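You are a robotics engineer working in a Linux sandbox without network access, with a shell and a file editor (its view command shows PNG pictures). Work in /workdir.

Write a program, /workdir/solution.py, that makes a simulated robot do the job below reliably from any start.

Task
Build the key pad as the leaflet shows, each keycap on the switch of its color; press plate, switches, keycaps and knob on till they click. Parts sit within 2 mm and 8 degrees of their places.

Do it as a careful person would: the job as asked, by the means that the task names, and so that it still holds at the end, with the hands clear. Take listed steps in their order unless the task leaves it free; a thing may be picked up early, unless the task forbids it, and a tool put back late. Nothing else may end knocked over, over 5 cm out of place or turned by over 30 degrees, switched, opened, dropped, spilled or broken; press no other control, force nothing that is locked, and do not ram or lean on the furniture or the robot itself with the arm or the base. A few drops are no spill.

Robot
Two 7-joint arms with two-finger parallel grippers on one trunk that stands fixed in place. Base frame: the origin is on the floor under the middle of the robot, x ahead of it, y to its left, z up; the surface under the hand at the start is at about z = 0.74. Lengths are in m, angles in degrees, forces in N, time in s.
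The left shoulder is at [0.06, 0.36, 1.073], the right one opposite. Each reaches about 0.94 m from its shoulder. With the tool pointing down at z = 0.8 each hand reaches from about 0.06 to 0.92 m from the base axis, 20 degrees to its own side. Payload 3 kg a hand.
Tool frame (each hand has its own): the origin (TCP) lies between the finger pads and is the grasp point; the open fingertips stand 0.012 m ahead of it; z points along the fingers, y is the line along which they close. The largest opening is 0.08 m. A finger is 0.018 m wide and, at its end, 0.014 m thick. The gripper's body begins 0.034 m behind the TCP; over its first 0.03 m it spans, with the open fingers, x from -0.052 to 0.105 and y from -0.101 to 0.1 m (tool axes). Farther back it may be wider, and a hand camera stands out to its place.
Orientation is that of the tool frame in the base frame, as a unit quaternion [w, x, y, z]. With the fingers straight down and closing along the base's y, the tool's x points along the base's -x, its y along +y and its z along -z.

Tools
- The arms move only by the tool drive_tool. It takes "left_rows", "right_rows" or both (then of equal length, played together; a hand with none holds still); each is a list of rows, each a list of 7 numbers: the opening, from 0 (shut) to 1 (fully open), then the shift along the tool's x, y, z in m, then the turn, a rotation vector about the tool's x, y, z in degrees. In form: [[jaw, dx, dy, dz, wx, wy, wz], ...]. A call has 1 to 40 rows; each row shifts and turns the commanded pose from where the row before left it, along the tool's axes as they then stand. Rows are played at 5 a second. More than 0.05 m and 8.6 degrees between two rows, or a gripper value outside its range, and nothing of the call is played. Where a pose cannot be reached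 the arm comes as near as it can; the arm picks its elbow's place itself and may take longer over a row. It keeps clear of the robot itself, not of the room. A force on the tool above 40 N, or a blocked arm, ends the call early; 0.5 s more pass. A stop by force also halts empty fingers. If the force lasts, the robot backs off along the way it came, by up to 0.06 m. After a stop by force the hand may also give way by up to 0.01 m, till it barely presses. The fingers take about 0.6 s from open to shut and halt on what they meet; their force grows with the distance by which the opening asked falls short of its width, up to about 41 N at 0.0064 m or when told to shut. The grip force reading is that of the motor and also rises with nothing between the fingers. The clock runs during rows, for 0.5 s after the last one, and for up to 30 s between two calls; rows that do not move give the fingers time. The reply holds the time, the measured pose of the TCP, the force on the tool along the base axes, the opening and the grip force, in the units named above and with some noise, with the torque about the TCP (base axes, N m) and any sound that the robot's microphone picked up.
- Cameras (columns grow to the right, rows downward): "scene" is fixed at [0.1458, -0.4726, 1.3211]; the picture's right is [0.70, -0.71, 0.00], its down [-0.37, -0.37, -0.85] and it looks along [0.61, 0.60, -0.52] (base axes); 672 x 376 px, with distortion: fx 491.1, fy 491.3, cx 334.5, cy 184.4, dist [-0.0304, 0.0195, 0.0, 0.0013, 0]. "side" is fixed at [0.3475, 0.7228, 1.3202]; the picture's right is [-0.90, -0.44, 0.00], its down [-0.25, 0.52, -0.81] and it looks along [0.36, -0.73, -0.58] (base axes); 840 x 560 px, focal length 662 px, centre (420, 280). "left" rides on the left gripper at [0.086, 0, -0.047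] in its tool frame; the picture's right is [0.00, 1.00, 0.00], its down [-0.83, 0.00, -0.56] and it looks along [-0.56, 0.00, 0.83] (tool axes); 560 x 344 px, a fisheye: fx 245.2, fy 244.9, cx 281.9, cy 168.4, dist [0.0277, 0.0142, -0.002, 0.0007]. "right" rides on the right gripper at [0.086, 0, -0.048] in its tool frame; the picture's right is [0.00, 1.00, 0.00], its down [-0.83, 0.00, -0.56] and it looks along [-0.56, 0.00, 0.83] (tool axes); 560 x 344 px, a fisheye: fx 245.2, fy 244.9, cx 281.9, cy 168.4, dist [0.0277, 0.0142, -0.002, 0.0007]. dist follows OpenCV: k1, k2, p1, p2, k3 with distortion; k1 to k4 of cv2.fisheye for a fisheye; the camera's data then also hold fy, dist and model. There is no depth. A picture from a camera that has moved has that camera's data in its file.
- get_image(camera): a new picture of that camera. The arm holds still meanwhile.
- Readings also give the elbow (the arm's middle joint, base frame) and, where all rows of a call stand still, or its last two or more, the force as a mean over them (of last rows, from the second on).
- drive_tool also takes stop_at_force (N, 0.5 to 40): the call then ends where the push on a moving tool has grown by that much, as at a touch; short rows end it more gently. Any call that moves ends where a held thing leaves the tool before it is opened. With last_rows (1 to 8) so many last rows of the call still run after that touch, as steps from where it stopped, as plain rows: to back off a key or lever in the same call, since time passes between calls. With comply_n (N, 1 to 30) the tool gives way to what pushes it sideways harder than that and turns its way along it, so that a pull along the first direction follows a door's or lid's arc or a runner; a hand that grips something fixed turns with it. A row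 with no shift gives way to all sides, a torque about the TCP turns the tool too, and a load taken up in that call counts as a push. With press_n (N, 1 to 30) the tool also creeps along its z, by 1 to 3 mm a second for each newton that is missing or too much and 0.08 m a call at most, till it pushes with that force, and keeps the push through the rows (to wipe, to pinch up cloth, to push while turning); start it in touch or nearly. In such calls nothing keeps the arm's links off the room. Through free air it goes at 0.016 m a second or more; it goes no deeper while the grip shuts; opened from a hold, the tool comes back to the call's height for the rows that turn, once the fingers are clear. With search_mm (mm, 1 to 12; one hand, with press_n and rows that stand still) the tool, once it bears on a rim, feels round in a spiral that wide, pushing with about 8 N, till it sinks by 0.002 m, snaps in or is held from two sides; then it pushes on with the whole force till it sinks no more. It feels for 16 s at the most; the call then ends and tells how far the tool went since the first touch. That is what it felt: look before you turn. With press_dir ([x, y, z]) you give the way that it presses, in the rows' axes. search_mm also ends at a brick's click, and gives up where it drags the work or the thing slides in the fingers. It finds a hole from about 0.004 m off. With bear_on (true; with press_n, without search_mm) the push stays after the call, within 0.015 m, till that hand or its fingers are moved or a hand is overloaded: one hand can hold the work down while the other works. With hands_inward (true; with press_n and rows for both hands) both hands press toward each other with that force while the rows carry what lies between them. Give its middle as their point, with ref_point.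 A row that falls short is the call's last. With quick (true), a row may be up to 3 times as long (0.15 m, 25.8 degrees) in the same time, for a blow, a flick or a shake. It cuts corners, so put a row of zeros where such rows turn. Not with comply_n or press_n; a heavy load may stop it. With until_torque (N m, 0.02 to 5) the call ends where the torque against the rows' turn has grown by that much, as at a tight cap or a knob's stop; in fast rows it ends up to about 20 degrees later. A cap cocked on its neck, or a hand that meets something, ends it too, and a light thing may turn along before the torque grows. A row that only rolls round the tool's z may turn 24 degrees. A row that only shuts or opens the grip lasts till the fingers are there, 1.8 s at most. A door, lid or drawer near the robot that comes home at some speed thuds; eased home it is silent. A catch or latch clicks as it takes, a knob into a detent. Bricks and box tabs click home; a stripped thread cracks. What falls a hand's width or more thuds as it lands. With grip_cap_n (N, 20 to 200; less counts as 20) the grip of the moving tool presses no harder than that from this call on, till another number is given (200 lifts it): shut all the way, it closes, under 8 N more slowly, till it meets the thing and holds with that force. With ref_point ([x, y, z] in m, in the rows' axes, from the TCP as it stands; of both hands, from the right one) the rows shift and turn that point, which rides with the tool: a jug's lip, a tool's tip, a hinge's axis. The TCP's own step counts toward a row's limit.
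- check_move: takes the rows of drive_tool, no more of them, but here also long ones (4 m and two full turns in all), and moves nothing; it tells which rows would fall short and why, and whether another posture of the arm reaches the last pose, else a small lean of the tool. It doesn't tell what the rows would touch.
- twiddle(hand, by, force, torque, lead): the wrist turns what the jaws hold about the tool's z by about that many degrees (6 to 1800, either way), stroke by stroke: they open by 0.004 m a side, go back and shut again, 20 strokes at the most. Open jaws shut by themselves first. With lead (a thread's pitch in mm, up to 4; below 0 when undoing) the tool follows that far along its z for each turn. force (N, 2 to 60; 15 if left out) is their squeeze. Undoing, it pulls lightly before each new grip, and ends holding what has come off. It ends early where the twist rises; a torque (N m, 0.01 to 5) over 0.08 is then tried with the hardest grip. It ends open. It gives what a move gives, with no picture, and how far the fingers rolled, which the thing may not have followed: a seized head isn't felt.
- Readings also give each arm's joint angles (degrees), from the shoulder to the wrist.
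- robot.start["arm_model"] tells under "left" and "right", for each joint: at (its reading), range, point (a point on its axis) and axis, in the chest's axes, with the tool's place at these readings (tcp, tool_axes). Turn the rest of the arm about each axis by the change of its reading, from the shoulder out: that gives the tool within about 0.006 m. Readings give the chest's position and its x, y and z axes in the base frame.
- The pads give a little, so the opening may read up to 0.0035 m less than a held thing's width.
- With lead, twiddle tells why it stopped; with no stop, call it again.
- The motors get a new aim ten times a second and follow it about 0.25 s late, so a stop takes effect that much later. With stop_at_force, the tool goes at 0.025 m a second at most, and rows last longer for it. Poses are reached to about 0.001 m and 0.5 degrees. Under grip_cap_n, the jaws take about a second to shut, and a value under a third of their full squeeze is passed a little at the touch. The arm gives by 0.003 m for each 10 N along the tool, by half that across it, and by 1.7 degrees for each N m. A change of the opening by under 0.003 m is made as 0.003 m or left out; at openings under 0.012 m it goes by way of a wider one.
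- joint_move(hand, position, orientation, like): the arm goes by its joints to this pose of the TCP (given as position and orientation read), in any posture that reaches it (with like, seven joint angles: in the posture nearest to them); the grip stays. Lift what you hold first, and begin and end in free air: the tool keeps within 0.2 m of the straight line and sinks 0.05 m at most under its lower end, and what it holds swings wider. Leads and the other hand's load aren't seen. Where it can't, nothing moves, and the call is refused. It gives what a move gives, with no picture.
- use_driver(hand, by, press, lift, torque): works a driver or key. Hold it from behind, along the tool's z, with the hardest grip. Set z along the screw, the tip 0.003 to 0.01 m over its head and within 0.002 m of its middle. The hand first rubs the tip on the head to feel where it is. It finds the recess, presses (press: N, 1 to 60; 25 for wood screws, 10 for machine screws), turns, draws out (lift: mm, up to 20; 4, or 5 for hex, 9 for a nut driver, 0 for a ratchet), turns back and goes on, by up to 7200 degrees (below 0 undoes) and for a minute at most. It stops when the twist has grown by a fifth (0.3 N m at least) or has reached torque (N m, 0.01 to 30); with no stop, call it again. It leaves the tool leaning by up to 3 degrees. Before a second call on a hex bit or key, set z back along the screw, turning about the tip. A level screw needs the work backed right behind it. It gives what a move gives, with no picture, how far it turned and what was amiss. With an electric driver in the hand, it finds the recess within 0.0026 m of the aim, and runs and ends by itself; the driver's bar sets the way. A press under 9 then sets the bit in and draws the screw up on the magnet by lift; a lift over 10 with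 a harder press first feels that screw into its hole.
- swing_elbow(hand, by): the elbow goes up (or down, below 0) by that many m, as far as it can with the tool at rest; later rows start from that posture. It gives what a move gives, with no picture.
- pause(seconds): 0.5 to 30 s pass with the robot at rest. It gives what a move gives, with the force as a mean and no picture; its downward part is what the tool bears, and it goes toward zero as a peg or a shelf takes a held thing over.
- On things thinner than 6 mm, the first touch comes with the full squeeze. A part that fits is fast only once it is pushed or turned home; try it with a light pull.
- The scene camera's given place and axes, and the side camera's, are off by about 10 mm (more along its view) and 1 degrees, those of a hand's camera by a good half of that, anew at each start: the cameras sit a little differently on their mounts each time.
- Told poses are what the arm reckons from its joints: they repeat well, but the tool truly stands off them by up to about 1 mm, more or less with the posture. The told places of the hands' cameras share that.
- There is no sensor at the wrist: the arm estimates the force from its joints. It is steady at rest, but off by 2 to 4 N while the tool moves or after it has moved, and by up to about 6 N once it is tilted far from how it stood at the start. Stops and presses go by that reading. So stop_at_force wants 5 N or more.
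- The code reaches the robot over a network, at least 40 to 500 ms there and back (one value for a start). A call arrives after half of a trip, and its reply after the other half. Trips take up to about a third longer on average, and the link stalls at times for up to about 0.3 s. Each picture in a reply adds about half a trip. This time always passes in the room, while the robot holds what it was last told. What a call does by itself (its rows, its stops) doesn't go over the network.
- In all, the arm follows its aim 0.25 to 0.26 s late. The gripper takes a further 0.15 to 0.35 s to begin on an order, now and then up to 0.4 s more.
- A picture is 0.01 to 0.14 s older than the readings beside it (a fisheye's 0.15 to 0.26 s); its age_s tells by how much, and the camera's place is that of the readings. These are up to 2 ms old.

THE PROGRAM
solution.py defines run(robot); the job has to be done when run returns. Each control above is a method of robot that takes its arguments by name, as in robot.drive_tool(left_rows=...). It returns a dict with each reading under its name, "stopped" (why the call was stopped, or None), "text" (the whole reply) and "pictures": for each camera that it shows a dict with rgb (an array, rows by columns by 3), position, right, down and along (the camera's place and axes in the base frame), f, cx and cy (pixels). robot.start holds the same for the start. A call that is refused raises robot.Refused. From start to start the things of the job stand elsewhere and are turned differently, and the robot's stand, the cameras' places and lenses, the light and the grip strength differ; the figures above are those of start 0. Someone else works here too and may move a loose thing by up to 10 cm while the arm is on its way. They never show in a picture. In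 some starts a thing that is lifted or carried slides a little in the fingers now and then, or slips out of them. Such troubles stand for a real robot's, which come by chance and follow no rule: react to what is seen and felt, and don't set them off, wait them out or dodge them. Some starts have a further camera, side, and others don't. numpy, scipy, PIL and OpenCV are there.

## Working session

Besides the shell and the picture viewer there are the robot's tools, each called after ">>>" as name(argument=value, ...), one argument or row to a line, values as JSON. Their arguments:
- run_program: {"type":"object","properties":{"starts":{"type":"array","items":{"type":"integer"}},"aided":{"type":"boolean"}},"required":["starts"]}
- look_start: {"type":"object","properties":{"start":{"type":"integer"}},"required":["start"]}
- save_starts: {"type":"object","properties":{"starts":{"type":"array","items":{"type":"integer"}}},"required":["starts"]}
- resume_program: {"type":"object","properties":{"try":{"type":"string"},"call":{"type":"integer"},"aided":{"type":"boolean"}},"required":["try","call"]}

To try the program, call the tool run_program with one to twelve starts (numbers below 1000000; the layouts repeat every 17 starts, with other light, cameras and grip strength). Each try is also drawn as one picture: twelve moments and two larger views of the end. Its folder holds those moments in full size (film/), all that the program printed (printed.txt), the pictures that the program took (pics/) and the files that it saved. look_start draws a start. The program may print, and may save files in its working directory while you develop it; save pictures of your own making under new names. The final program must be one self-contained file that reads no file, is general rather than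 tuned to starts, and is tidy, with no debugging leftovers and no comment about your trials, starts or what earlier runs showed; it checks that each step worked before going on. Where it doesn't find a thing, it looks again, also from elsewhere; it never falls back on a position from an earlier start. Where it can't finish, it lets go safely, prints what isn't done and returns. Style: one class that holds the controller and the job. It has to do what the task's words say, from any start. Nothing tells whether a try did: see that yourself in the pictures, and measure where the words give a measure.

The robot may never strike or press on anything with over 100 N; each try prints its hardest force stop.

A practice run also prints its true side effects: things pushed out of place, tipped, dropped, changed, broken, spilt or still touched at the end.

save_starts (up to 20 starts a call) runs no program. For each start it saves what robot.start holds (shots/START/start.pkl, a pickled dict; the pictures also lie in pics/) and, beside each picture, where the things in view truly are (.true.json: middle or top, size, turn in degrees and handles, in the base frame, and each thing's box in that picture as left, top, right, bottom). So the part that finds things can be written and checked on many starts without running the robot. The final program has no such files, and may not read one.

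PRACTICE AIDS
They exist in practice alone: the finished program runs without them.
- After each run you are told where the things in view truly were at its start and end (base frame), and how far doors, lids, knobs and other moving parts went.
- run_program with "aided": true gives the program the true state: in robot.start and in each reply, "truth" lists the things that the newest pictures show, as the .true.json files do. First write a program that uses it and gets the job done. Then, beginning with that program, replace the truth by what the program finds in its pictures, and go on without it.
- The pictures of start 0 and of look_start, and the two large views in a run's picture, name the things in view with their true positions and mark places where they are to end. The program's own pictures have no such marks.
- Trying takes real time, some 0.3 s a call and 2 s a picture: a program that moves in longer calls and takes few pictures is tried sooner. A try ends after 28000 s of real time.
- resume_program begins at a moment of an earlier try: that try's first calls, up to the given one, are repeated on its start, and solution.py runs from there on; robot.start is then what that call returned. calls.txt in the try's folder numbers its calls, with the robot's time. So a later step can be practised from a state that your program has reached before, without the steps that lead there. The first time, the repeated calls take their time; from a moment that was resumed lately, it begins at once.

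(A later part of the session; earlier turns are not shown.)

```bash
cd /workdir && ls && wc -l src/* && cat mk.sh && cat src/a_geom.py
```

```text
__pycache__
dev
mk.sh
pics
runs
shots
solution.py
src
start0
v
  471 src/a_geom.py
   91 src/b_search.py
  171 src/c_parts.py
  150 src/d_space.py
  147 src/e_move.py
  233 src/f_look.py
  499 src/g_grasp.py
   82 src/h_job.py
    6 src/z_run.py
 1850 total
#!/bin/bash
# mk.sh [dev files]: builds solution.py from src (+ dev files)
cd /workdir; if [ $# -gt 0 ]; then cat src/[a-y]_*.py dev/logged.py "$@" > solution.py; else cat src/[a-z]_*.py > solution.py; fi; python3 -m py_compile solution.py && wc -l solution.py
"""Builds the key pad: circuit board, plate, six switches, six keycaps and the knob.

Lengths are in metres; angles are in degrees unless they are parts of a rotation vector.
A body's frame has z up and its origin in the middle of its underside; for the board and
the plate it lies in the top face, with x toward the knob.
"""
from collections import Counter
from copy import copy
from itertools import product
from types import SimpleNamespace as Record

import cv2
import numpy as np
from scipy.signal import fftconvolve
from scipy.spatial.transform import Rotation

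MM = 1e-3
UP = np.array([0.0, 0.0, 1.0])
TOOL_DOWN = np.diag([-1.0, 1.0, -1.0])

# The kit.
KEYS = np.array([[x, y, 0] for y in (15, -15) for x in (-39, -13, 13)]) * MM
SHAFT = np.array([46, 0, 0]) * MM
POSTS = np.array([[x, y, 0] for x in (-59, 59) for y in (-22, 22)]) * MM
# Stacked tapers: (width at the foot, width at the top, z of the foot, z of the top), in mm.
TAPERS = {"switch": [(15.6, 15.6, 5.0, 6.0), (14.8, 12.4, 6.0, 11.0)],
          "keycap": [(18.0, 18.0, 0.0, 5.0), (18.0, 14.5, 5.0, 9.9)]}
# The switch's black housing and its white stem, likewise.
HOUSING, STEM = (12.6, 13.8, 0.0, 5.0), (4.4, 4.4, 11.0, 15.0)
HEART = {"switch": 8 * MM, "keycap": 5 * MM, "knob": 8.2 * MM}
# The colours: lowest hue, highest hue, least saturation.
HUES = {"red": (-25, 11, 0.22), "orange": (11, 35, 0.31), "yellow": (35, 75, 0.31), "green": (85, 165, 0.28),
        "blue": (200, 248, 0.18), "purple": (248, 330, 0.14)}
# In mm: the base's length, width, height and fillet; the width and height of the brass on its posts,
# bare and with the board on; the knob's top radius, height and side radius; a tray's size.
BASE_SHAPE = (146.0, 73.9, 14.5, 5.7)
FLANGE, COLLAR = (11.3, 17.8), (8.0, 20.0)
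KNOB_SHAPE = (10.3, 16.0, 10.4)
TRAY_SHAPE = (209.2, 179.2, 9.2)
TABLE = 0.74
LEAFLET_LEAN = np.radians(30)

# Where to look for things: the middle of the table, the span round it and the step.
ROOM = (np.array([0.68, 0, TABLE]), (0.36, 0.6), 3 * MM)
LEVELS = {"leaflet": 0, "base": 0, "board": 15 * MM, "plate": 19 * MM}

# For each kind of part, in mm: its width between the fingers; the z of its widest place; how far
# beyond that the fingertips may go when it is to be fitted; the z of its seat over the base's
# underside; how high over the seat it is clear of it; and how high over it it has found its way in.
FITS = {kind: Record(width=width * MM, waist=waist * MM, depths=np.array(depths) * MM, seat=seat * MM,
                     clear=clear * MM, caught=caught * MM)
        for kind, width, waist, depths, seat, clear, caught in (
            ("board", 58, -1, (3.6, 2.6, 1.6, -0.7), 20, 15, 1.7),
            ("plate", 58, -1.5, (4.5, 3.5, 2.5, -0.5), 25, 11, 3.2),
            ("switch", 15.6, 5.5, (-1.3,), 20, 7.5, 2.9),
            ("keycap", 18, 3.5, (1.4,), 31.6, 7, 2.6),
            ("knob", 20.8, 8, (2.0, 0.0, -3.0), 29, 14.5, 11.0))}

# The robot: fingertips beyond the TCP, widest opening, longest span from shoulder to wrist.
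TIP = 12.3 * MM
OPENING = 0.08
PINCH = 16 * MM
SQUEEZE = 4.5 * MM
STRETCH = 0.702
LEANS = (-28, 46)
ROLL = 9
PARK = np.array([0.56, 0.52, 1.08])
# The most steps that are spent on one part.
PATIENCE = 30


# ---------------------------------------------------------------------------- geometry

def rot(axis, degrees):
    return Rotation.from_euler(axis, degrees, degrees=True).as_matrix()


def turn(vector):
    return Rotation.from_rotvec(vector).as_matrix()


def turn_of(matrix):
    return Rotation.from_matrix(matrix).as_rotvec()


def yaw_of(matrix):
    return heading(matrix[:, 0])


def heading(way):
    return np.degrees(np.arctan2(way[1], way[0]))


def tilt_of(matrix):
    return np.degrees(np.arccos(np.clip(matrix[2, 2], -1, 1)))


def wrap(degrees, period=360):
    return (degrees + period / 2) % period - period / 2


def norm(v):
    return np.linalg.norm(v, axis=-1)


def unit(v):
    return v / (norm(v)[..., None] + 1e-12)


def body(kind, p, R=np.eye(3), colour=None):
    """A thing with a pose. Its load is what is fixed to it, given in its frame."""
    return Record(kind=kind, p=np.array(p, float), R=np.array(R, float), colour=colour, score=0.0, edges=0, load=[],
                  name=f"{colour} {kind}" if colour else kind)


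def placed(thing, frame):
    """A copy of a body that is given in a frame, in the axes that the frame is given in."""
    return body(thing.kind, frame.p + frame.R @ thing.p, frame.R @ thing.R, thing.colour)


def relative(thing, frame):
    """A copy of a body, given in a frame."""
    return body(thing.kind, (thing.p - frame.p) @ frame.R, frame.R.T @ thing.R, thing.colour)


def raised(pose, height):
    return body(pose.kind, pose.p + height * UP, pose.R, pose.colour)


def with_load(thing):
    return [thing] + [placed(part, thing) for part in thing.load]


def slab(x, y, z0, z1, at=(0, 0)):
    return (at[0] - x, at[1] - y, z0), (at[0] + x, at[1] + y, z1)


# The boxes (mm) that a body fills.
BULK = {"table": [slab(1500, 1500, -100, 0)],
        "tray": [slab(104.6, 89.6, 0, 4)] + [slab(2.3, 89.6, 0, 9.2, (s * 102.3, 0)) for s in (-1, 1)]
                + [slab(104.6, 2.3, 0, 9.2, (0, s * 87.3)) for s in (-1, 1)],
        "ribs": [slab(22.5, 3, 0, 13, at) for at in product((-48, 48), (-50, -29.5, 29.5, 50))],
        "base": [slab(73, 37, 0, 14.5)] + [slab(3, 3, 14.5, 29, post / MM) for post in POSTS],
        "board": [slab(66, 29, -2, 0), slab(7, 7, 0, 7, SHAFT / MM), slab(3, 3, 7, 21, SHAFT / MM)],
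        "plate": [slab(66, 29, -3, 0)],
        "switch": [slab(7.8, 7.8, 0, 11), slab(2.2, 2.2, 11, 15)],
        "keycap": [slab(9, 9, 0, 9.9)],
        "knob": [slab(10.2, 10.2, 0, 16.5)]}


def box(frame, low, high):
    """A box given by two corners (mm) in a frame: its middle, its axes and its half sizes."""
    low, high = np.array(low) * MM, np.array(high) * MM
    return frame.p + frame.R @ ((low + high) / 2), frame.R, np.abs(high - low) / 2


def boxes_of(*things):
    boxes = []
    for thing in things:
        if thing.kind == "leaflet":
            sheet = body("sheet", thing.p, thing.R @ turn([-LEAFLET_LEAN, 0, 0]))
            boxes += [box(sheet, (-215, -4, 0), (215, 10, 300)), box(sheet, (-215, 0, 0), (215, 110, 200))]
        else:
            boxes += [box(thing, *corners) for corners in BULK[thing.kind]]
    return boxes


def stack(boxes):
    return tuple(np.array(column) for column in zip(*boxes))


def hidden(eye, points, boxes):
    """Which points the boxes hide from the eye; a box that is only grazed hides nothing."""
    if not boxes:
        return np.zeros(len(points), bool)
    middles, R, half = stack(boxes)
    half, R = half[..., None] - 0.5 * MM, R.transpose(0, 2, 1)
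    start, way = R @ (eye - middles)[..., None], R @ (points - eye).T + 1e-12
    a, b = (-half - start) / way, (half - start) / way
    enter, leave = np.minimum(a, b).max(1), np.maximum(a, b).min(1)
    return ((enter < leave) & (enter < 1 - MM / norm(points - eye)) & (leave > 0)).any(0)


def blinds(tool, opening):
    """The boxes of the gripper that stand in its camera's view."""
    g = opening / 2 / MM
    return [box(tool, *slab(33, 102, -100, -33))] + [
        box(tool, (-w, s * (g + a), z0), (w, s * (g + b), z1)) for s in (-1, 1)
        for w, a, b, z0, z1 in ((10.5, 0, 15.5, -8.5, 13.5), (12.5, 5.5, 32, -40, -6))]


# ---------------------------------------------------------------------------- cameras

def make_view(picture):
    """A picture with its camera; 'light' is the picture in linear brightness."""
    u, _, vt = np.linalg.svd(np.array([picture["right"], picture["down"], picture["along"]], float).T)
    rgb = np.asarray(picture["rgb"], np.float32) / 255
    view = Record(told_p=np.array(picture["position"], float), told_R=u @ vt, rgb=rgb,
                  f=np.array([picture["f"], picture.get("fy", picture["f"])]),
                  c=np.array([picture["cx"], picture["cy"]]),
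                  k=np.array(picture.get("dist", np.zeros(5)), float),
                  fisheye=picture.get("model") == "fisheye",
                  light=cv2.GaussianBlur(rgb ** 2.2, (0, 0), 0.6), blocks=[], features={})
    set_mount(view, np.zeros(6))
    return view


def set_mount(view, mount):
    """Corrects the camera's told place by a shift and a turn in its own axes."""
    view.p = view.told_p + view.told_R @ mount[:3]
    view.R = view.told_R @ turn(mount[3:])


def project(view, points):
    q = (np.asarray(points) - view.p) @ view.R
    k = view.k
    if view.fisheye:
        r = np.hypot(q[..., 0], q[..., 1]) + 1e-12
        t = np.arctan2(r, q[..., 2])
        s = t * t
        flat = q[..., :2] * (t * (1 + s * (k[0] + s * (k[1] + s * (k[2] + s * k[3])))) / r)[..., None]
    else:
        depth = np.maximum(q[..., 2], 1e-3)
        x, y = np.clip(q[..., 0] / depth, -2, 2), np.clip(q[..., 1] / depth, -2, 2)
        s = x * x + y * y
        g = np.maximum(1 + s * (k[0] + s * (k[1] + s * k[4])), 0.8)
        flat = np.stack([x * g + 2 * k[2] * x * y + k[3] * (s + 2 * x * x),
                         y * g + k[2] * (s + 2 * y * y) + 2 * k[3] * x * y], -1)
    return flat * view.f + view.c


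def in_picture(view, uv, margin=4):
    rows, cols = view.rgb.shape[:2]
    ok = (uv[..., 0] > margin) & (uv[..., 0] < cols - margin) & (uv[..., 1] > margin) & (uv[..., 1] < rows - margin)
    if view.fisheye:
        ok &= norm((uv - view.c) / view.f) < 1.12 - margin / view.f[0]
    return ok


def sample(image, uv):
    """The image's values at an array of pixel positions, rows by columns by 2."""
    return cv2.remap(image, uv.astype(np.float32), None, cv2.INTER_CUBIC, borderMode=cv2.BORDER_REPLICATE)


# ---------------------------------------------------------------------------- fitting edges

def square(middle, width, depth, z, count, share=0.7):
    """Points along the sides of a level rectangle (mm), with their outward normals."""
    points, normals = [], []
    for n, a, b in (((1, 0), width, depth), ((-1, 0), width, depth), ((0, 1), depth, width), ((0, -1), depth, width)):
        along = np.linspace(-share, share, count)[:, None] * b / 2 * np.array([-n[1], n[0], 0])
        points.append(middle + (along + np.array([n[0] * a / 2, n[1] * a / 2, z])) * MM)
        normals.append(np.tile([n[0], n[1], 0.0], (count, 1)))
    return np.vstack(points), np.vstack(normals)


def ring(middle, radius, z, count):
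    a = np.arange(count) * 2 * np.pi / count
    normals = np.c_[np.cos(a), np.sin(a), 0 * a]
    return middle + (radius * normals + z * UP) * MM, normals


def join(pieces):
    return tuple(np.concatenate(column) for column in zip(*pieces))


def level_edges(points, normals, keep=slice(None)):
    """Level edges as (points, tangents, the way out of the body)."""
    return points[keep], np.cross(UP, normals)[keep], normals[keep]


def taper_corners(foot, top, z0, z1):
    signs = np.array([[1, -1], [1, 1], [-1, 1], [-1, -1]]) / 2
    return np.r_[np.c_[signs * foot, [z0] * 4], np.c_[signs * top, [z1] * 4]] * MM


def taper_outline(eye, corners, count=7):
    """The edges of a square taper that lie on its outline as seen from the eye."""
    low, high = corners[:4], corners[4:]
    sides = unit(np.cross(np.roll(low, -1, 0) - low, high - low))
    edges = []
    for i in range(4):
        j = (i + 1) % 4
        edges += [(low[i], low[j], sides[i], -UP), (high[i], high[j], sides[i], UP),
                  (low[j], high[j], sides[i], sides[j])]
    pieces = [(np.zeros((0, 3)),) * 3]
    for a, b, n1, n2 in edges:
        if (n1 @ (eye - a) > 0) != (n2 @ (eye - a) > 0) and norm(b - a) > 2.5 * MM:
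            steps = np.linspace(0.15, 0.85, count) if norm(b - a) > 9 * MM else np.linspace(0.3, 0.7, 3)
            points = a + steps[:, None] * (b - a)
            pieces.append((points, np.tile(unit(b - a), (len(steps), 1)), np.tile(n1 + n2, (len(steps), 1))))
    return join(pieces)


def edges_of(thing, view):
    """The edges of a body that a view shows well, by cue: {cue: (points, tangents, ways out)}."""
    eye = (view.p - thing.p) @ thing.R

    def away(points, normals):
        return ((eye - points) * normals).sum(1) < 0

    if thing.kind == "plate":
        filled = [part.p for part in thing.load if part.kind != "board"]
        holes = [square(middle, size, size, 0, 4, 0.6) for middle, size in zip([*KEYS, SHAFT], [14.3] * 6 + [14.7])
                 if all(norm((middle - p)[:2]) > 5 * MM for p in filled)]
        points, normals = join([square(0 * UP, 132, 58, 0, 20, 0.9)] + [(p, -n) for p, n in holes])
        return {"any": level_edges(points, normals, away(points, normals))}
    if thing.kind == "board":
        middles = KEYS * [0.996, 0.994, 0] - [0.15 * MM, 0, 0]
        return {"line": level_edges(*join([square(k, 11.93, 11.93, 0.4, 4, 0.6) for k in middles]))}
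    if thing.kind == "base":
        length, width, height, fillet = BASE_SHAPE
        brass, level = COLLAR if thing.load else FLANGE
        points, normals = square(0 * UP, length - 2 * fillet, width - 2 * fillet, height - fillet, 24, 0.85)
        beyond = away(points, normals)
        graze = np.cross(np.cross(UP, normals), points - eye)
        points = points + unit(graze) * np.sign((graze * normals).sum(1))[:, None] * fillet * MM
        rings, out = join([ring(post, brass / 2, level, 20) for post in POSTS])
        behind = (unit((rings - eye) * [1, 1, 0]) * out).sum(1) > 0.6
        return {"dark": level_edges(points, normals, beyond),
                "brass": level_edges(rings, out, ~behind)}
    if thing.kind == "tray":
        points, normals = square(0 * UP, *TRAY_SHAPE, 24, 0.88)
        return {"grey": level_edges(points, normals, away(points, normals))}
    if thing.kind == "leaflet":
        points, normals = square(np.array([0, 148.5, 0]) * MM, 420, 297, 0, 40, 0.96)
        sheet = turn([np.pi / 2 - LEAFLET_LEAN, 0, 0]).T
        return {"grey": tuple(column @ sheet for column in level_edges(points, normals, points[:, 1] < 0.1))}
    if thing.kind == "knob":
        radius, height, side = KNOB_SHAPE
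        pieces, reach = [], np.hypot(*eye[:2])
        for z, faces in ((0.5, eye[2] < 0), (height, eye[2] > height * MM)):
            rim = level_edges(*ring(0 * UP, radius, z, 40))
            behind = away(rim[0], rim[2])
            # The near half of a rim shows only where the knob lies on its side.
            keep = behind if faces else ~behind & (tilt_of(thing.R) % 135 > 45)
            pieces.append(tuple(column[keep] for column in rim))
        if reach > 2 * side * MM:
            for sign in (-1, 1):
                a = np.arctan2(eye[1], eye[0]) + sign * np.arccos(side * MM / reach)
                out = np.tile([np.cos(a), np.sin(a), 0], (6, 1))
                pieces.append(((out * side + np.outer(np.linspace(4, 14, 6), UP)) * MM, np.tile(UP, (6, 1)), out))
        return {"any": join(pieces)}
    tapers = [taper_corners(*taper) for taper in TAPERS[thing.kind]]
    hulls = [cv2.convexHull(project(view, corners @ thing.R.T + thing.p).astype(np.float32)) for corners in tapers]
    pieces, frame = [], body("frame", 0 * UP)
    for corners, other in zip(tapers, hulls[::-1]):
        edges = taper_outline(eye, corners)
        uv = project(view, edges[0] @ thing.R.T + thing.p)
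        keep = np.array([cv2.pointPolygonTest(other, (float(u), float(v)), True) < 0.1 for u, v in uv], bool)
        if thing.kind == "switch":
            keep &= ~hidden(eye, edges[0], [box(frame, *slab(3.7, 3.7, 10, 16.5)), box(frame, *slab(7.6, 7.6, -1, 5))])
        pieces.append(tuple(column[keep] for column in edges))
    return {"colour": join(pieces)}


def painted(view, colour):
    """The saturation of those pixels that have the hue of a colour."""
    if colour not in view.features:
        hue, vivid, value = cv2.split(cv2.cvtColor(cv2.GaussianBlur(view.rgb, (0, 0), 0.7), cv2.COLOR_RGB2HSV))
        low, high, _ = HUES[colour]
        view.features[colour] = ((hue - low) % 360 < high - low) * np.maximum(vivid - 0.012 / (value + 1e-3), 0)
    return view.features[colour]


def inner_colour(thing, view):
    """The colour that a switch or keycap has in a view, as a unit vector."""
    z = TAPERS[thing.kind][-1][3]
    points = np.vstack([ring(0 * UP, 5, z, 12)[0], ring(0 * UP, 6, z - 4, 12)[0]])
    uv = project(view, points @ thing.R.T + thing.p)[None]
    weights = np.maximum(sample(painted(view, thing.colour), uv)[0], 0.01) ** 2
    return unit(weights @ unit(np.maximum(sample(view.light, uv)[0], 1e-5)))


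def find_edges(view, uv, normals, cue, reach, colour=None):
    """Searches along each normal for the edge; gives its offset (px) and how clear it is (0 to 1)."""
    steps = np.arange(-reach - 2.5, reach + 2.51, 0.25)
    across = np.c_[-normals[:, 1], normals[:, 0]][:, None]
    line = uv[:, None] + steps[None, :, None] * normals[:, None]
    light = np.maximum(sum(sample(view.light, line + o * across) for o in (-0.9, 0, 0.9)) / 3, 0)
    if cue == "colour" and reach <= 2:
        value = np.einsum("nsc,nc->ns", light, unit(light[:, 2:9].mean(1) - light[:, -9:-2].mean(1)))
    elif cue in ("colour", "brass"):
        light = np.sqrt(light)
        colour = unit(np.sqrt([1.0, 0.45, 0.06] if cue == "brass" else colour))
        outside = unit(light[:, -5:].mean(1) + 0.05)
        apart = colour - outside * (outside @ colour)[:, None]
        value = np.einsum("nsc,nc->ns", light, apart / np.maximum(norm(apart), 0.15)[:, None])
    elif cue == "grey":
        value = light[..., 0] - light[..., 1] * (light[:, -5:, 0].sum(1) / (light[:, -5:, 1].sum(1) + 1e-6))[:, None]
        if reach > 2:
            value *= light[..., 1].mean(1, keepdims=True) / (light[..., 1] + 0.01)
    else:
        value = light.mean(2)
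    if cue == "line":
        strength = value[:, 10:-10] - (value[:, :-20] + value[:, 20:]) / 2
    else:
        strength = (value[:, :-8] - value[:, 8:])[:, 6:-6]
        strength = {"dark": -strength, "any": np.abs(strength)}.get(cue, strength)
    offsets, rows = steps[10:-10], np.arange(len(uv))
    best = np.clip((strength * (1 - 0.4 * (offsets / reach) ** 2)).argmax(1), 1, len(offsets) - 2)
    for _ in range(3):
        best = np.clip(best + (strength[rows, best + 1] > strength[rows, best]).astype(int)
                       - (strength[rows, best - 1] > strength[rows, best]), 1, len(offsets) - 2)
    a, b, c = (strength[rows, best + d] for d in (-1, 0, 1))
    shift = np.clip(0.5 * (a - c) / np.minimum(a - 2 * b + c, -1e-9), -1, 1)
    level = light.mean(2)[rows, best + 10]
    clear = np.clip(b / ({"any": 0.12, "grey": 0.1, "colour": 0.2, "brass": 0.2}.get(cue, 0.3) * level + 0.003) - 0.15, 0, 1)
    return offsets[best] + 0.25 * shift, clear * (b >= np.maximum(a, c))


def observe(thing, view, reach, others=()):
    """Matches the edges of a body and of what lies on it in a view: (points of the body, normals, pixels, weights)."""
    pieces = [(np.zeros((0, 3)), np.zeros((0, 2)), np.zeros((0, 2)), np.zeros(0))]
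    parts = with_load(thing)
    for part in [thing] + [part for part in parts[1:] if part.kind in TAPERS or thing.kind == "base"]:
        blocks = view.blocks + boxes_of(*(other for other in [*parts, *others] if other is not part))
        for cue, (points, tangents, ways) in edges_of(part, view).items():
            world = points @ part.R.T + part.p
            uv = project(view, world)
            keep = in_picture(view, uv) & ~hidden(view.p, world, blocks)
            if not keep.any():
                continue
            world, uv = world[keep], uv[keep]
            tangents = project(view, world + tangents[keep] @ part.R.T * 1e-4) - uv
            normals = unit(np.c_[tangents[:, 1], -tangents[:, 0]])
            normals *= np.sign(((project(view, world + ways[keep] @ part.R.T * 1e-4) - uv) * normals).sum(1))[:, None]
            colour = inner_colour(part, view) if cue == "colour" else None
            offsets, clear = find_edges(view, uv, normals, cue, reach, colour)
            pieces.append(((world - thing.p) @ thing.R, normals, uv + offsets[:, None] * normals, clear))
    return join(pieces)


def fit(things, views, slack, others=(), reaches=(5, 3, 2, 1.5), mount=None):
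    """Moves bodies until their edges lie on those in the views.

    slack says how far the first poses may be off: x, y, z in mm, then degrees about these
    axes. The others may hide edges. A mount that is given is refined along with the poses.
    Each body gets a score: the share of its visible edges that were found where they belong.
    """
    own = np.r_[np.array(slack[:3]) * MM, np.radians(slack[3:])]
    sigma = np.r_[np.tile(own, len(things)), np.r_[[8 * MM] * 3, [0.015] * 3] * (mount is not None)] + 1e-7
    total = np.r_[np.zeros(6 * len(things)), np.zeros(6) if mount is None else mount]
    for reach in reaches:
        matches = [(i, view, observe(thing, view, reach, others)) for i, thing in enumerate(things) for view in views]
        for _ in range(4):
            hessian, slope = np.diag(sigma ** -2), total / sigma ** 2
            found, seen = np.zeros(len(things)), np.zeros(len(things))
            for i, view, (points, normals, pixels, clear) in matches:
                arms = points @ things[i].R.T
                world = arms + things[i].p
                uv, *near = project(view, world + 1e-5 * np.eye(4, 3, -1)[:, None])
                error = ((uv - pixels) * normals).sum(1)
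                pull = ((near - uv) * normals).sum(2).T * 1e5
                rows = np.zeros((len(error), len(total)))
                rows[:, 6 * i:6 * i + 6] = np.c_[pull, np.cross(arms, pull)]
                rows[:, -6:] = -np.c_[pull @ view.told_R, np.cross(world - view.p, pull) @ view.R]
                weight = clear / (1 + (error / (0.3 * reach)) ** 2) / (0.35 * reach) ** 2
                hessian += rows.T @ (rows * weight[:, None])
                slope += rows.T @ (weight * error)
                found[i] += ((np.abs(error) < 0.8) & (clear > 0.2)).sum()
                seen[i] += len(error)
            step = -sigma * np.linalg.solve(hessian * np.outer(sigma, sigma), slope * sigma)
            total += step
            for i, (thing, change) in enumerate(zip(things, step[:-6].reshape(-1, 6))):
                thing.p, thing.R = thing.p + change[:3], turn(change[3:]) @ thing.R
                thing.score, thing.edges = found[i] / max(seen[i], 8), int(found[i])
            if mount is not None:
                mount[:] = total[-6:]
                for view in views:
                    set_mount(view, mount)
```

```bash
cd /workdir && cat src/g_grasp.py | head -420
```

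```text
    # ------------------------------------------------------------------------ planning

    def seat_of(self, part):
        """The pose in which a part has to end."""
        pad = self.things[self.pad]
        height = FITS[part.kind].seat - (FITS["plate"].seat if self.pad == "plate" else 0)
        place = KEYS[self.colours.index(part.colour)] if part.colour else SHAFT * (part.kind == "knob")
        return placed(body(part.kind, place + height * UP, colour=part.colour), pad)

    def ways_in(self, part):
        """The ways to put a part in, best first: the axis of the pad that the fingers close along, and a roll about x.

        A finger doesn't fit between two keycaps, unless the hand is rolled to keep that finger high.
        """
        pad = self.things[self.pad]
        place = relative(self.seat_of(part), pad).p
        caps = [np.abs(other.p - place) for other in pad.load if other.kind == part.kind == "keycap"]
        beside, across = (any(apart[axis] < 35 * MM and apart[1 - axis] < MM for apart in caps) for axis in (0, 1))
        return [(0, 0)] * (not beside) + [(1, -ROLL * np.sign(place[1]))] if across else [(1, 0)]

    def seat_pose(self, held):
        """The builder's pose at which what it holds is in its seat, or None if it has none."""
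        seat, obstacles, hand = self.seat_of(held), self.obstacles(held.name), relative(body("tool", 0 * UP), held)
        swings = {"board": [0], "plate": [0], "knob": range(0, 360, 10)}.get(held.kind, range(0, 360, 90))
        for axis, roll in self.ways_in(held):
            poses = [placed(hand, body("seat", seat.p, seat.R @ rot("x", roll) @ rot("z", swing))) for swing in swings]
            poses = [pose for pose in poses if abs(pose.R[:, 1] @ seat.R[:, axis]) > 0.95
                     and self.in_reach(self.builder, pose, obstacles, STRETCH + 0.008)]
            if poses:
                return min(poses, key=lambda pose: abs(posture(self.builder, pose).twist - self.builder.twist.mean()))
        return None

    def can_work_on(self, pad, stretch=STRETCH):
        """Whether the builder can get at all the seats of the pad."""
        obstacles = self.obstacles(self.pad)
        return all(any(self.in_reach(self.builder, placed(body("tool", seat + 34 * MM * UP, R), pad), obstacles, stretch)
                       for R in (rot("x", ROLL * (seat[1] < 0)) @ pointing(swing) for swing in (0, 180)))
                   for seat in [*KEYS, SHAFT])

    def plan_grip(self, name, arms):
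        """The best way for one of the arms to take a part, or None. If it is square, the builder can fit the part."""
        part, obstacles, around = self.things[name], self.obstacles(name), self.obstacles(name, "table")
        best, floor = None, self.things["table"].p[2] + 0.6 * MM * (part.kind in HEART)
        options = [(grip.cost + (20 * (not grip.square) if arm is self.builder else 27), grip, arm)
                   for grip, arm in product(grips_of(part), arms)]
        for least, grip, arm in sorted(options, key=lambda option: option[0]):
            if best and least >= best.cost:
                break
            pose, square = body("tool", grip.p, grip.R), grip.square and arm is self.builder
            if norm(pose.p - arm.length * pose.R[:, 2] - arm.shoulder) > STRETCH + arm.offset + 0.006:
                continue
            for play, toll in ((4 * MM, 0), (2.5 * MM, 1), (1.5 * MM, 3)):
                fingers = finger_boxes(pose, grip.width - 2 * MM, grip.span + 2 * play)
                room = clearance(fingers, around, 2.5 * MM)
                cost = least + toll + (2.5 - room / MM) * 2
                if room < 0.6 * MM or lowest(fingers) < floor or (best and cost >= best.cost):
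                    continue
                stand = posture(arm, pose)
                cost += abs(stand.twist - arm.twist.mean()) / 100 + 30 * max(stand.stretch - 0.66, 0)
                cost += 10 * (stand.stretch > STRETCH) + 12 * sum(
                    norm(bad.p - pose.p) < 4 * MM and abs(bad.R[:, 1] @ pose.R[:, 1]) > 0.97 for bad in self.bad_grips)
                if (not self.in_reach(arm, pose, obstacles, STRETCH + 0.006)
                        or square and not self.seat_pose(relative(part, pose))):
                    break
                if not best or cost < best.cost:
                    best = copy(grip)
                    best.arm, best.pose, best.square, best.cost, best.span = arm, pose, square, cost, grip.span + 2 * play
        return best

    def is_handy(self, part, around):
        """Whether the fingers would get round a small part, or at the long edges of a large one, with room to spare."""
        R = rot("z", yaw_of(part.R))
        if part.kind not in HEART:
            return clearance([(part.p + (side * (29 * part.R[:, 1] + 12 * R[:, 1]) + 15 * UP) * MM, R,
                               np.array([16, 12, 15]) * MM) for side in (-1, 1)], around) > 0
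        point = np.r_[heart(part)[:2], lowest(boxes_of(part)) + 4.5 * MM + TIP]
        poses = (body("tool", point, R @ pointing(swing) @ rot("y", lean)) for lean in (0, 15, -15) for swing in range(0, 360, 90))
        return any(clearance(finger_boxes(pose, 0, FITS[part.kind].width + 18 * MM), around, 3 * MM) > 1.5 * MM
                   and any(self.in_reach(arm, pose, around) for arm in self.arms) for pose in poses)

    def ground(self, place):
        """The point of the table, or of a tray's floor, at a place."""
        point = np.array([*place, self.things["table"].p[2]])
        inside = any((np.abs((point - tray.p) @ tray.R) < np.array(TRAY_SHAPE) / 2 * MM).all()
                     for tray in self.things.values() if tray.kind == "tray")
        return point + 4 * MM * inside * UP

    def plan_drop(self):
        """The pose at which to set down what is held: upright, on a free place where the builder can take it."""
        held, obstacles, around = self.arm.held, self.obstacles(), self.obstacles("table")
        tool, pad, small = self.tool(), self.things[self.pad], held.kind in HEART
        yaw, width, options = yaw_and_lean(tool.R)[0], FITS[held.kind].width, []
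        for place in map(self.ground, product(np.arange(0.42, 0.82, 0.012), np.arange(-0.55, 0.55, 0.012))):
            if (all(norm((place - arm.shoulder)[:2]) < 0.765 for arm in (self.builder, self.arm))
                    and (held.name == self.todo[0] or norm((place - tool.p)[:2]) > 30 * MM)):
                room = next((room for room in (28, 18, 9) if clearance(
                    [box(body("place", place), *slab(*[width / MM / 2 + room] * 2, 2, 30))], around, MM) > 0), None)
                if room:
                    cost = norm(place - tool.p) + norm(place - pad.p) / 2 - 6 * room * MM
                    options += [(cost + 0.05 * rank, place, lean) for rank, lean in enumerate(rightings(held)[:16:3])]
        for _, place, lean in sorted(options, key=lambda option: option[0])[:1500]:
            for swing in (0, 30, -30, 60, -60, 90, -90, 135, -135, 180):
                pose = body("tool", 0 * UP, pointing(yaw + swing) @ rot("y", lean))
                pose.p = place - placed(held, pose).p
                pose.p[2] += place[2] + 0.5 * MM - lowest(self.front_boxes(pose, 12 * MM))
                facing = yaw + swing if small else yaw_of(placed(held, pose).R)
                again = [body("tool", place + 16 * MM * UP, pointing(facing + angle)) for angle in range(0, 360, 90 if small else 180)]
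                if (clearance(self.front_boxes(raised(pose, 6 * MM), 12 * MM), around) > 4 * MM
                        and self.in_reach(self.arm, pose, obstacles, STRETCH - 0.005)
                        and any(self.in_reach(self.builder, grip, obstacles, STRETCH - 0.01) and
                                clearance(finger_boxes(grip, width, width + 16 * MM), around) > 0 for grip in again)):
                    return pose
        raise RuntimeError("there is no free place to set it down")

    def slides(self, thing, suits):
        """The ways in which a thing can be slid to a place that suits; short ones tend to come first."""
        around, small, ways = self.obstacles(thing.name, "table"), thing.kind in HEART, []
        lift = (1 if small else 3) * MM
        least = min(clearance(boxes_of(raised(thing, lift)), around), 0) - 0.7 * lift
        for angle in range(0, 360, 10 if small else 15):
            way = (rot("z", yaw_of(thing.R)) if small else thing.R) @ rot("z", angle)[:, 0]
            way[2] = max(way[2], 0)
            for distance in np.arange(1, 40) * 4 * MM:
                moved = body(thing.kind, thing.p + way * distance, thing.R)
                if clearance(boxes_of(raised(moved, lift)), around) < least or way[2] * distance > 12 * MM:
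                    break
                # A small part turns square to the fingers that push it.
                moved.R = rot("z", wrap(angle, 90) * small) @ moved.R
                if distance > 15 * MM and suits(moved):
                    ways.append(way * distance)
                    break
        return sorted(ways, key=lambda way: norm(way) * self.chance.uniform(1, 2))

    def plan_shove(self, part):
        """An arm, a pose of its shut fingers beside a small part, and a way to push it to a handy place; or None."""
        around, obstacles, own = self.obstacles(part.name, "table"), self.obstacles(part.name), boxes_of(part)
        ways = self.slides(part, lambda moved: self.is_handy(moved, around))
        arms = sorted(self.arms, key=lambda arm: arm is not self.arm)
        leans = [0 * UP] + [np.radians(lean) * axis for lean in (11, 20) for axis in ring(0 * UP, 1, 0, 8)[1]]

        def gap(pose, way, boxes):
            return clearance(finger_boxes(body("tool", pose.p + way, pose.R), 0, 0), boxes, 3 * MM)

        for lean, arm, way, swing in product(leans, arms, ways, (0, 180, 90, 270)):
            R, ahead = pointing(heading(way) + swing, lean), unit(way)
            if not self.in_reach(arm, body("tool", heart(part) - 15 * MM * ahead - TIP * R[:, 2], R), obstacles):
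                continue
            for aside, height in product((0, 4, -4, 8, -8), (2, 6.2)):
                pose = body("tool", heart(part) + (np.cross(UP, ahead) * aside - 14 * ahead) * MM - TIP * R[:, 2], R)
                pose.p[2] += lowest(own) + height * MM - lowest(finger_boxes(pose, 0, 0))
                while gap(pose, 0, stack(own)) < 2 * MM:
                    pose.p -= 2 * MM * ahead
                if gap(pose, 10 * MM * ahead, stack(own)) < -2.5 * MM and all(
                        gap(pose, step, around) > 0.5 * MM and self.in_reach(arm, body("tool", pose.p + step, R), obstacles)
                        for step in np.outer(np.linspace(0, 1.15, 6), way)):
                    return arm, pose, way
        return None

    def plan_drag(self, name, suits, arm):
        """Where to put an arm's fingers on a thing and which way to go to slide it to a place that suits, or None."""
        thing, around, obstacles = self.things[name], self.obstacles(name, "table"), self.obstacles(name)
        small, ways = thing.kind in HEART, self.slides(thing, suits)
        middle, R, half = boxes_of(thing)[0]
        top = middle + (np.abs(R[2]) @ half - 2 * MM if small else half[2]) * UP
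        if not ways:
            return None
        spots = [(top, (x, y, 0)) for x in (0, 4, -4, 7, -7) for y in (7, -7, 11, -11)]
        if name == "base":
            spots = [(thing.p + post + 23.5 * MM * UP, (0, 0, 0)) for post in POSTS @ R.T]
        outward, jaw = heading(top - arm.shoulder), PINCH * (name == "base")

        def is_clear(pose, way):
            pose = body("tool", pose.p + way - 3 * MM * small * UP, pose.R)
            return (clearance(finger_boxes(pose, 0, jaw), around, MM) > 0.5 * MM
                    and self.in_reach(arm, pose, obstacles, STRETCH + 0.006))

        leans = [(0, 0), *product((10, 18, 26), (0, 15, -15, 45, -45, 90, -90, 135, -135, 180))]
        for (lean, aside), swing in product(leans, (0, 180, 90, 270, 45, 135, 225, 315)):
            R = pointing(outward + swing, -np.radians(lean) * rot("z", outward + aside)[:, 1])
            poses = [body("tool", spot + R @ offset * MM - TIP * R[:, 2], R) for spot, offset in spots]
            overhangs = [spots[0][0][2] - lowest(finger_boxes(pose, 0, 0)) for pose in poses]
            poses = [raised(pose, overhang) for pose, overhang in zip(poses, overhangs) if overhang < 3.5 * MM or not small]
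            poses = [pose for pose in poses if is_clear(pose, 0)]
            for way in ways:
                for pose in sorted(poses, key=lambda pose: -pose.p @ way * (name == "base")):
                    if all(is_clear(pose, way * share) for share in (1, 0.8, 0.6, 0.4, 0.2)):
                        return pose, way * [1, 1, 0]
        return None

    # ------------------------------------------------------------------------ handling

    def lower(self, goal):
        """Feels its way down to a pose; gives how far above it the hand has stayed."""
        for _ in range(2):
            before = self.tool().p[2]
            if not self.go(goal, 2 * MM, stop_at_force=7) or before - self.tool().p[2] < 1 * MM:
                break
        return self.tool().p[2] - goal.p[2]

    def pick(self, name, grip, views):
        """Takes a part and lifts it."""
        part = self.things[name]
        hand = relative(grip.pose, part)
        self.arm.jaw = grip.span / OPENING
        self.travel(raised(grip.pose, 32 * MM))
        last = self.look()
        check = copy(part)
        fit([check], [last], (2, 2, 0.3, 0, 0, 1), self.others(name))
        if check.score < 0.4 and part.kind in HEART:
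            raise RuntimeError(f"the {name} is not where it was")
        fit([part], views + [last], (1, 1, 1, 0, 0, 2), self.others(name), (3, 2, 1.5))
        pose = placed(hand, part)
        self.bad_grips.append(pose)
        self.settle(raised(pose, 12 * MM))
        standing = part.kind in HEART and tilt_of(part.R) < 5
        height = lowest(finger_boxes(pose, 0, 0)) - part.p[2]
        deeper = height + 3 * MM if standing else grip.deeper
        touch = self.lower(raised(pose, -deeper)) - deeper
        if touch > 1.5 * MM:
            raise RuntimeError(f"a finger has met something beside the {name}")
        if standing:
            error = (touch + height) * (abs(touch + height) < 2.2 * MM)
            part.p[2] += error
            self.settle(raised(pose, error))
        self.set_jaw(grip.width - SQUEEZE, 6)
        if not self.arm.jaw * OPENING + MM < self.width() < grip.width + 1.5 * MM:
            self.set_jaw(grip.span)
            raise RuntimeError(f"the fingers have not taken hold of the {name}")
        self.bad_grips, self.tries, self.doubted = [], 0, False
        self.arm.held = gripped(self.things.pop(name), self.tool(), grip.middle)
        self.arm.held.chances, self.arm.held.refused = grip.square * (2 if part.kind in HEART else 3), False
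        self.shift(24 * MM * UP, step=6 * MM)
        self.set_jaw(0, 3)
        if self.width() < 0.6 * grip.width:
            self.note_loss()

    def shove(self, name):
        """Pushes a small part from the side to a place where it is easy to take; tells whether it can."""
        plan = self.things[name].kind in HEART and self.plan_shove(self.things[name])
        if not plan:
            return False
        arm, pose, way = plan
        self.engage(arm)
        self.arm.jaw = 0
        self.travel(raised(pose, 25 * MM), rest=6)
        self.settle(raised(pose, 10 * MM))
        self.lower(raised(pose, -3 * MM))
        self.shift(2 * MM * UP)
        self.shift(way + 5 * MM * unit(way), step=3 * MM, stop_at_force=12)
        self.shift(-3 * MM * unit(way))
        self.shift(30 * MM * UP, step=7 * MM)
        self.things[name].p += way
        return True

    def drag(self, name, suits, arm):
        """Slides a part by its top, or the base by a post, to a place that suits; tells whether the arm can."""
        plan = self.plan_drag(name, suits, arm)
        if not plan:
            return False
        pose, way = plan
        self.engage(arm)
        self.arm.jaw = PINCH / OPENING * (name == "base")
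        self.travel(raised(pose, 30 * MM), rest=6)
        if name == "base":
            self.lower(pose)
            self.set_jaw(0)
            self.shift(way + MM * UP, step=4 * MM, stop_at_force=15)
            self.set_jaw(PINCH)
        elif self.lower(raised(pose, -8 * MM)) < 1 * MM:
            raise RuntimeError(f"the fingers have missed the {name}")
        elif self.things[name].kind in HEART:
            self.shift(-2 * MM * UP)
            self.shift(way, step=3 * MM)
        else:
            self.shift(way, step=3 * MM, press_n=5, press_dir=(-UP @ pose.R).tolist())
        self.shift(35 * MM * UP, step=7 * MM)
        self.things[name].p += way
        return True

    def move_base(self, away_from=None):
        """Slides the base to a place where the builder can work on it, well away from a part that lies against it."""
        self.use(self.builder)
        yaw, around = heading(self.things["base"].p - self.arm.shoulder), self.obstacles("base", "table")
        if away_from or self.sight("base", (10, 0, 120), yaw) and not self.can_work_on(self.things["base"]):
            if not self.drag("base", lambda base: self.can_work_on(base, STRETCH - 0.01) and (
                    clearance(boxes_of(base), stack(boxes_of(away_from)), 0.1) > 50 * MM if away_from
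                    else clearance(boxes_of(base), around) > 10 * MM), self.builder):
                raise RuntimeError("there is no better place for the base")
            self.locate("base", yaw)

    def make_room(self, name):
        """Frees a part that the fingers can't get at: by sliding it or the base, or by taking a neighbour away."""
        part, around = self.things[name], self.obstacles(name, "table")

        def distance(thing):
            return min(norm((thing.p - arm.shoulder)[:2]) for arm in self.arms)

        if self.shove(name):
            return
        aims = [lambda moved: self.is_handy(moved, around)]
        aims += [lambda moved: distance(moved) < distance(part) - 0.012] * (part.kind in HEART)
        near = [other for other in self.things.values() if other.kind in HEART and other.name != name
                and norm(other.p - part.p) < 45 * MM and self.plan_grip(other.name, self.arms)]
        arms = sorted(self.arms, key=lambda arm: arm is not self.arm)
        if near and name == self.todo[0]:
            self.take(min(near, key=lambda other: norm(other.p - part.p)).name)
        elif not any(self.drag(name, aim, arm) for aim, arm in product(aims, arms)):
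            if self.pad != "base":
                raise RuntimeError(f"there is no way to take hold of the {name}")
            self.move_base(part)

    def take(self, name):
        """Looks at a part and picks it up; if there is no room for the fingers, it makes room."""
        part, planned = self.things[name], self.plan_grip(name, self.arms)
        self.engage(planned.arm if planned else min(self.arms, key=lambda arm: norm(arm.shoulder - part.p)))
        yaw = yaw_and_lean(planned.pose.R)[0] if planned else heading(part.p - self.arm.shoulder)
        self.arm.jaw = 0.45 if part.kind in HEART else 1.0
        views = self.inspect(name, yaw) if part.kind in HEART else self.locate(name, yaw)
        if not views:
            return self.hunt(name)
        if (name == self.todo[0] and part.kind != "switch" and self.arm is self.builder and not self.doubted
                and self.is_seated(name, views)):
            return self.finish(name)
        grip, best = self.plan_grip(name, [self.arm]), self.plan_grip(name, self.arms)
        self.tries += 1
        if self.tries > 4 or not planned and not best:
            self.tries = 0
            self.make_room(name)
        elif best and best.awkward and self.tries < 3 and self.shove(name):
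            return
        elif grip and (grip.square or grip.cost < best.cost + 8):
            self.pick(name, grip, views)

    def release(self, play=5 * MM):
        """Opens the fingers a little and draws them up; the part stays."""
        part, self.arm.held = placed(self.arm.held, self.tool()), None
        self.set_jaw(self.width() + play, 4)
        self.shift(28 * MM * UP, step=7 * MM)
        return part

    def set_down(self):
        pose = self.plan_drop()
        self.travel(raised(pose, 22 * MM))
        self.lower(pose)
        part = self.release(11 * MM)
        self.things[part.name] = part

    def spare_clicks(self):
        """How many more parts have clicked home than count as fitted; below 0 if one of these has come loose."""
        fitted = sum(part.kind not in ("base", "board") for part in with_load(self.things[self.pad]))
        return self.clicks - self.pops - fitted

    def push(self, seated, stride=2):
        """Presses down toward a pose, by strides (mm), until there is a click, then eases off; tells whether it came.

        If a part has come loose before, the first click may be its own, so the push goes on.
        """
        self.play([], 2)
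        start, idle, clicks, total = self.tool().p, self.force(), self.clicks, np.zeros(3)
        while total[2] > -0.045:
            height, load = self.tool().p[2] - seated.p[2], self.force() - idle
            if (self.clicks > clicks and (self.spare_clicks() > 0 or norm(self.force()) > 32)
                    or height < -4 * MM or height > 6 * MM and norm(load) > 18):
                break
            step = np.r_[np.round(load[:2] / 4), -stride if norm(self.force()) < 33 else -1] * MM
            total += step
            if self.shift(step):
                return self.clicks > clicks
        self.shift(self.tool().p - start - total, step=4 * MM)
        return self.clicks > clicks

    def press(self, part):
        """Presses a part home with the shut fingertips on its top; tells whether it has clicked."""
        seat, top = self.seat_of(part), BULK[part.kind][0][1][2] * MM
        swings = (pointing(yaw_of(seat.R) + swing) for swing in (0, 180))
        pose = min((body("tool", seat.p + (top + TIP) * UP, R) for R in swings), key=lambda pose: norm(
            turn_of(pose.R.T @ self.tool().R)))
        self.arm.jaw = 0
        self.travel(raised(pose, 20 * MM), rest=6)
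        self.settle(raised(pose, (4 + 10 * (part.kind == "knob")) * MM))
        if part.kind != "plate":
            self.lower(raised(pose, 1 * MM))
        # A sudden load on the plate can jolt the loose board under it out of its seat.
        clicked = self.push(pose, 1 if part.kind == "plate" else 2)
        self.shift(28 * MM * UP, step=7 * MM)
        return clicked

    def feel_in(self, pose, clear, caught):
        """Lowers the held part into its seat, rubbing it lightly round on a rim; tells whether it has sunk in."""
        clicks, depth, small = self.clicks, pose.p[2] + caught - 3 * MM, self.arm.held.kind in HEART
        self.settle(raised(pose, clear))
        for radius in (1, 1, 2, 2, 1, 0):
            stopped = self.shift((depth - self.tool().p[2]) * UP, step=(1 + small) * MM, stop_at_force=5 + 2 * small)
            tool = self.tool()
            ease = 0 if stopped else round(tool.p[2] - depth, 3)
            sunk = self.clicks > clicks or tool.p[2] - pose.p[2] < caught
            if sunk or not radius:
                break
            circle = [(0, 0), *np.round(ring(0 * UP, radius * 1.1, 0, 8 * radius)[0][:, :2], 3), (radius * MM, 0), (0, 0)]
            self.play([body("tool", tool.p + [x, y, ease - MM], tool.R) for x, y in circle], 1)
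        if ease:
            self.shift(ease * UP)
        return sunk

    def feel_stem(self, pose):
        """How high over its seat the held keycap is when it rests on the stem, beside its socket."""
        beside = body("tool", pose.p + 4.5 * MM * self.things[self.pad].R[:, 0], pose.R)
        self.settle(raised(beside, 10 * MM))
        height = self.lower(beside)
        self.shift(5 * MM * UP)
        return height

    def check_hold(self, view):
        """Measures how the part lies in the fingers, as it may have slid."""
        held, view = self.arm.held, Record(**{**vars(view), "blocks": blinds(view.tool, self.width())})
        tries = [placed(body(held.kind, held.p + [x * MM, 0, 0], held.R, held.colour), view.tool)
                 for x in (0, -3, 3, -6, 6, -9, 9, -12, 12)]
        for part in tries:
            fit([part], [view], (1.5, 1.5, 1.5, 4, 4, 2), (), (8, 5, 3, 2, 1.5))
```

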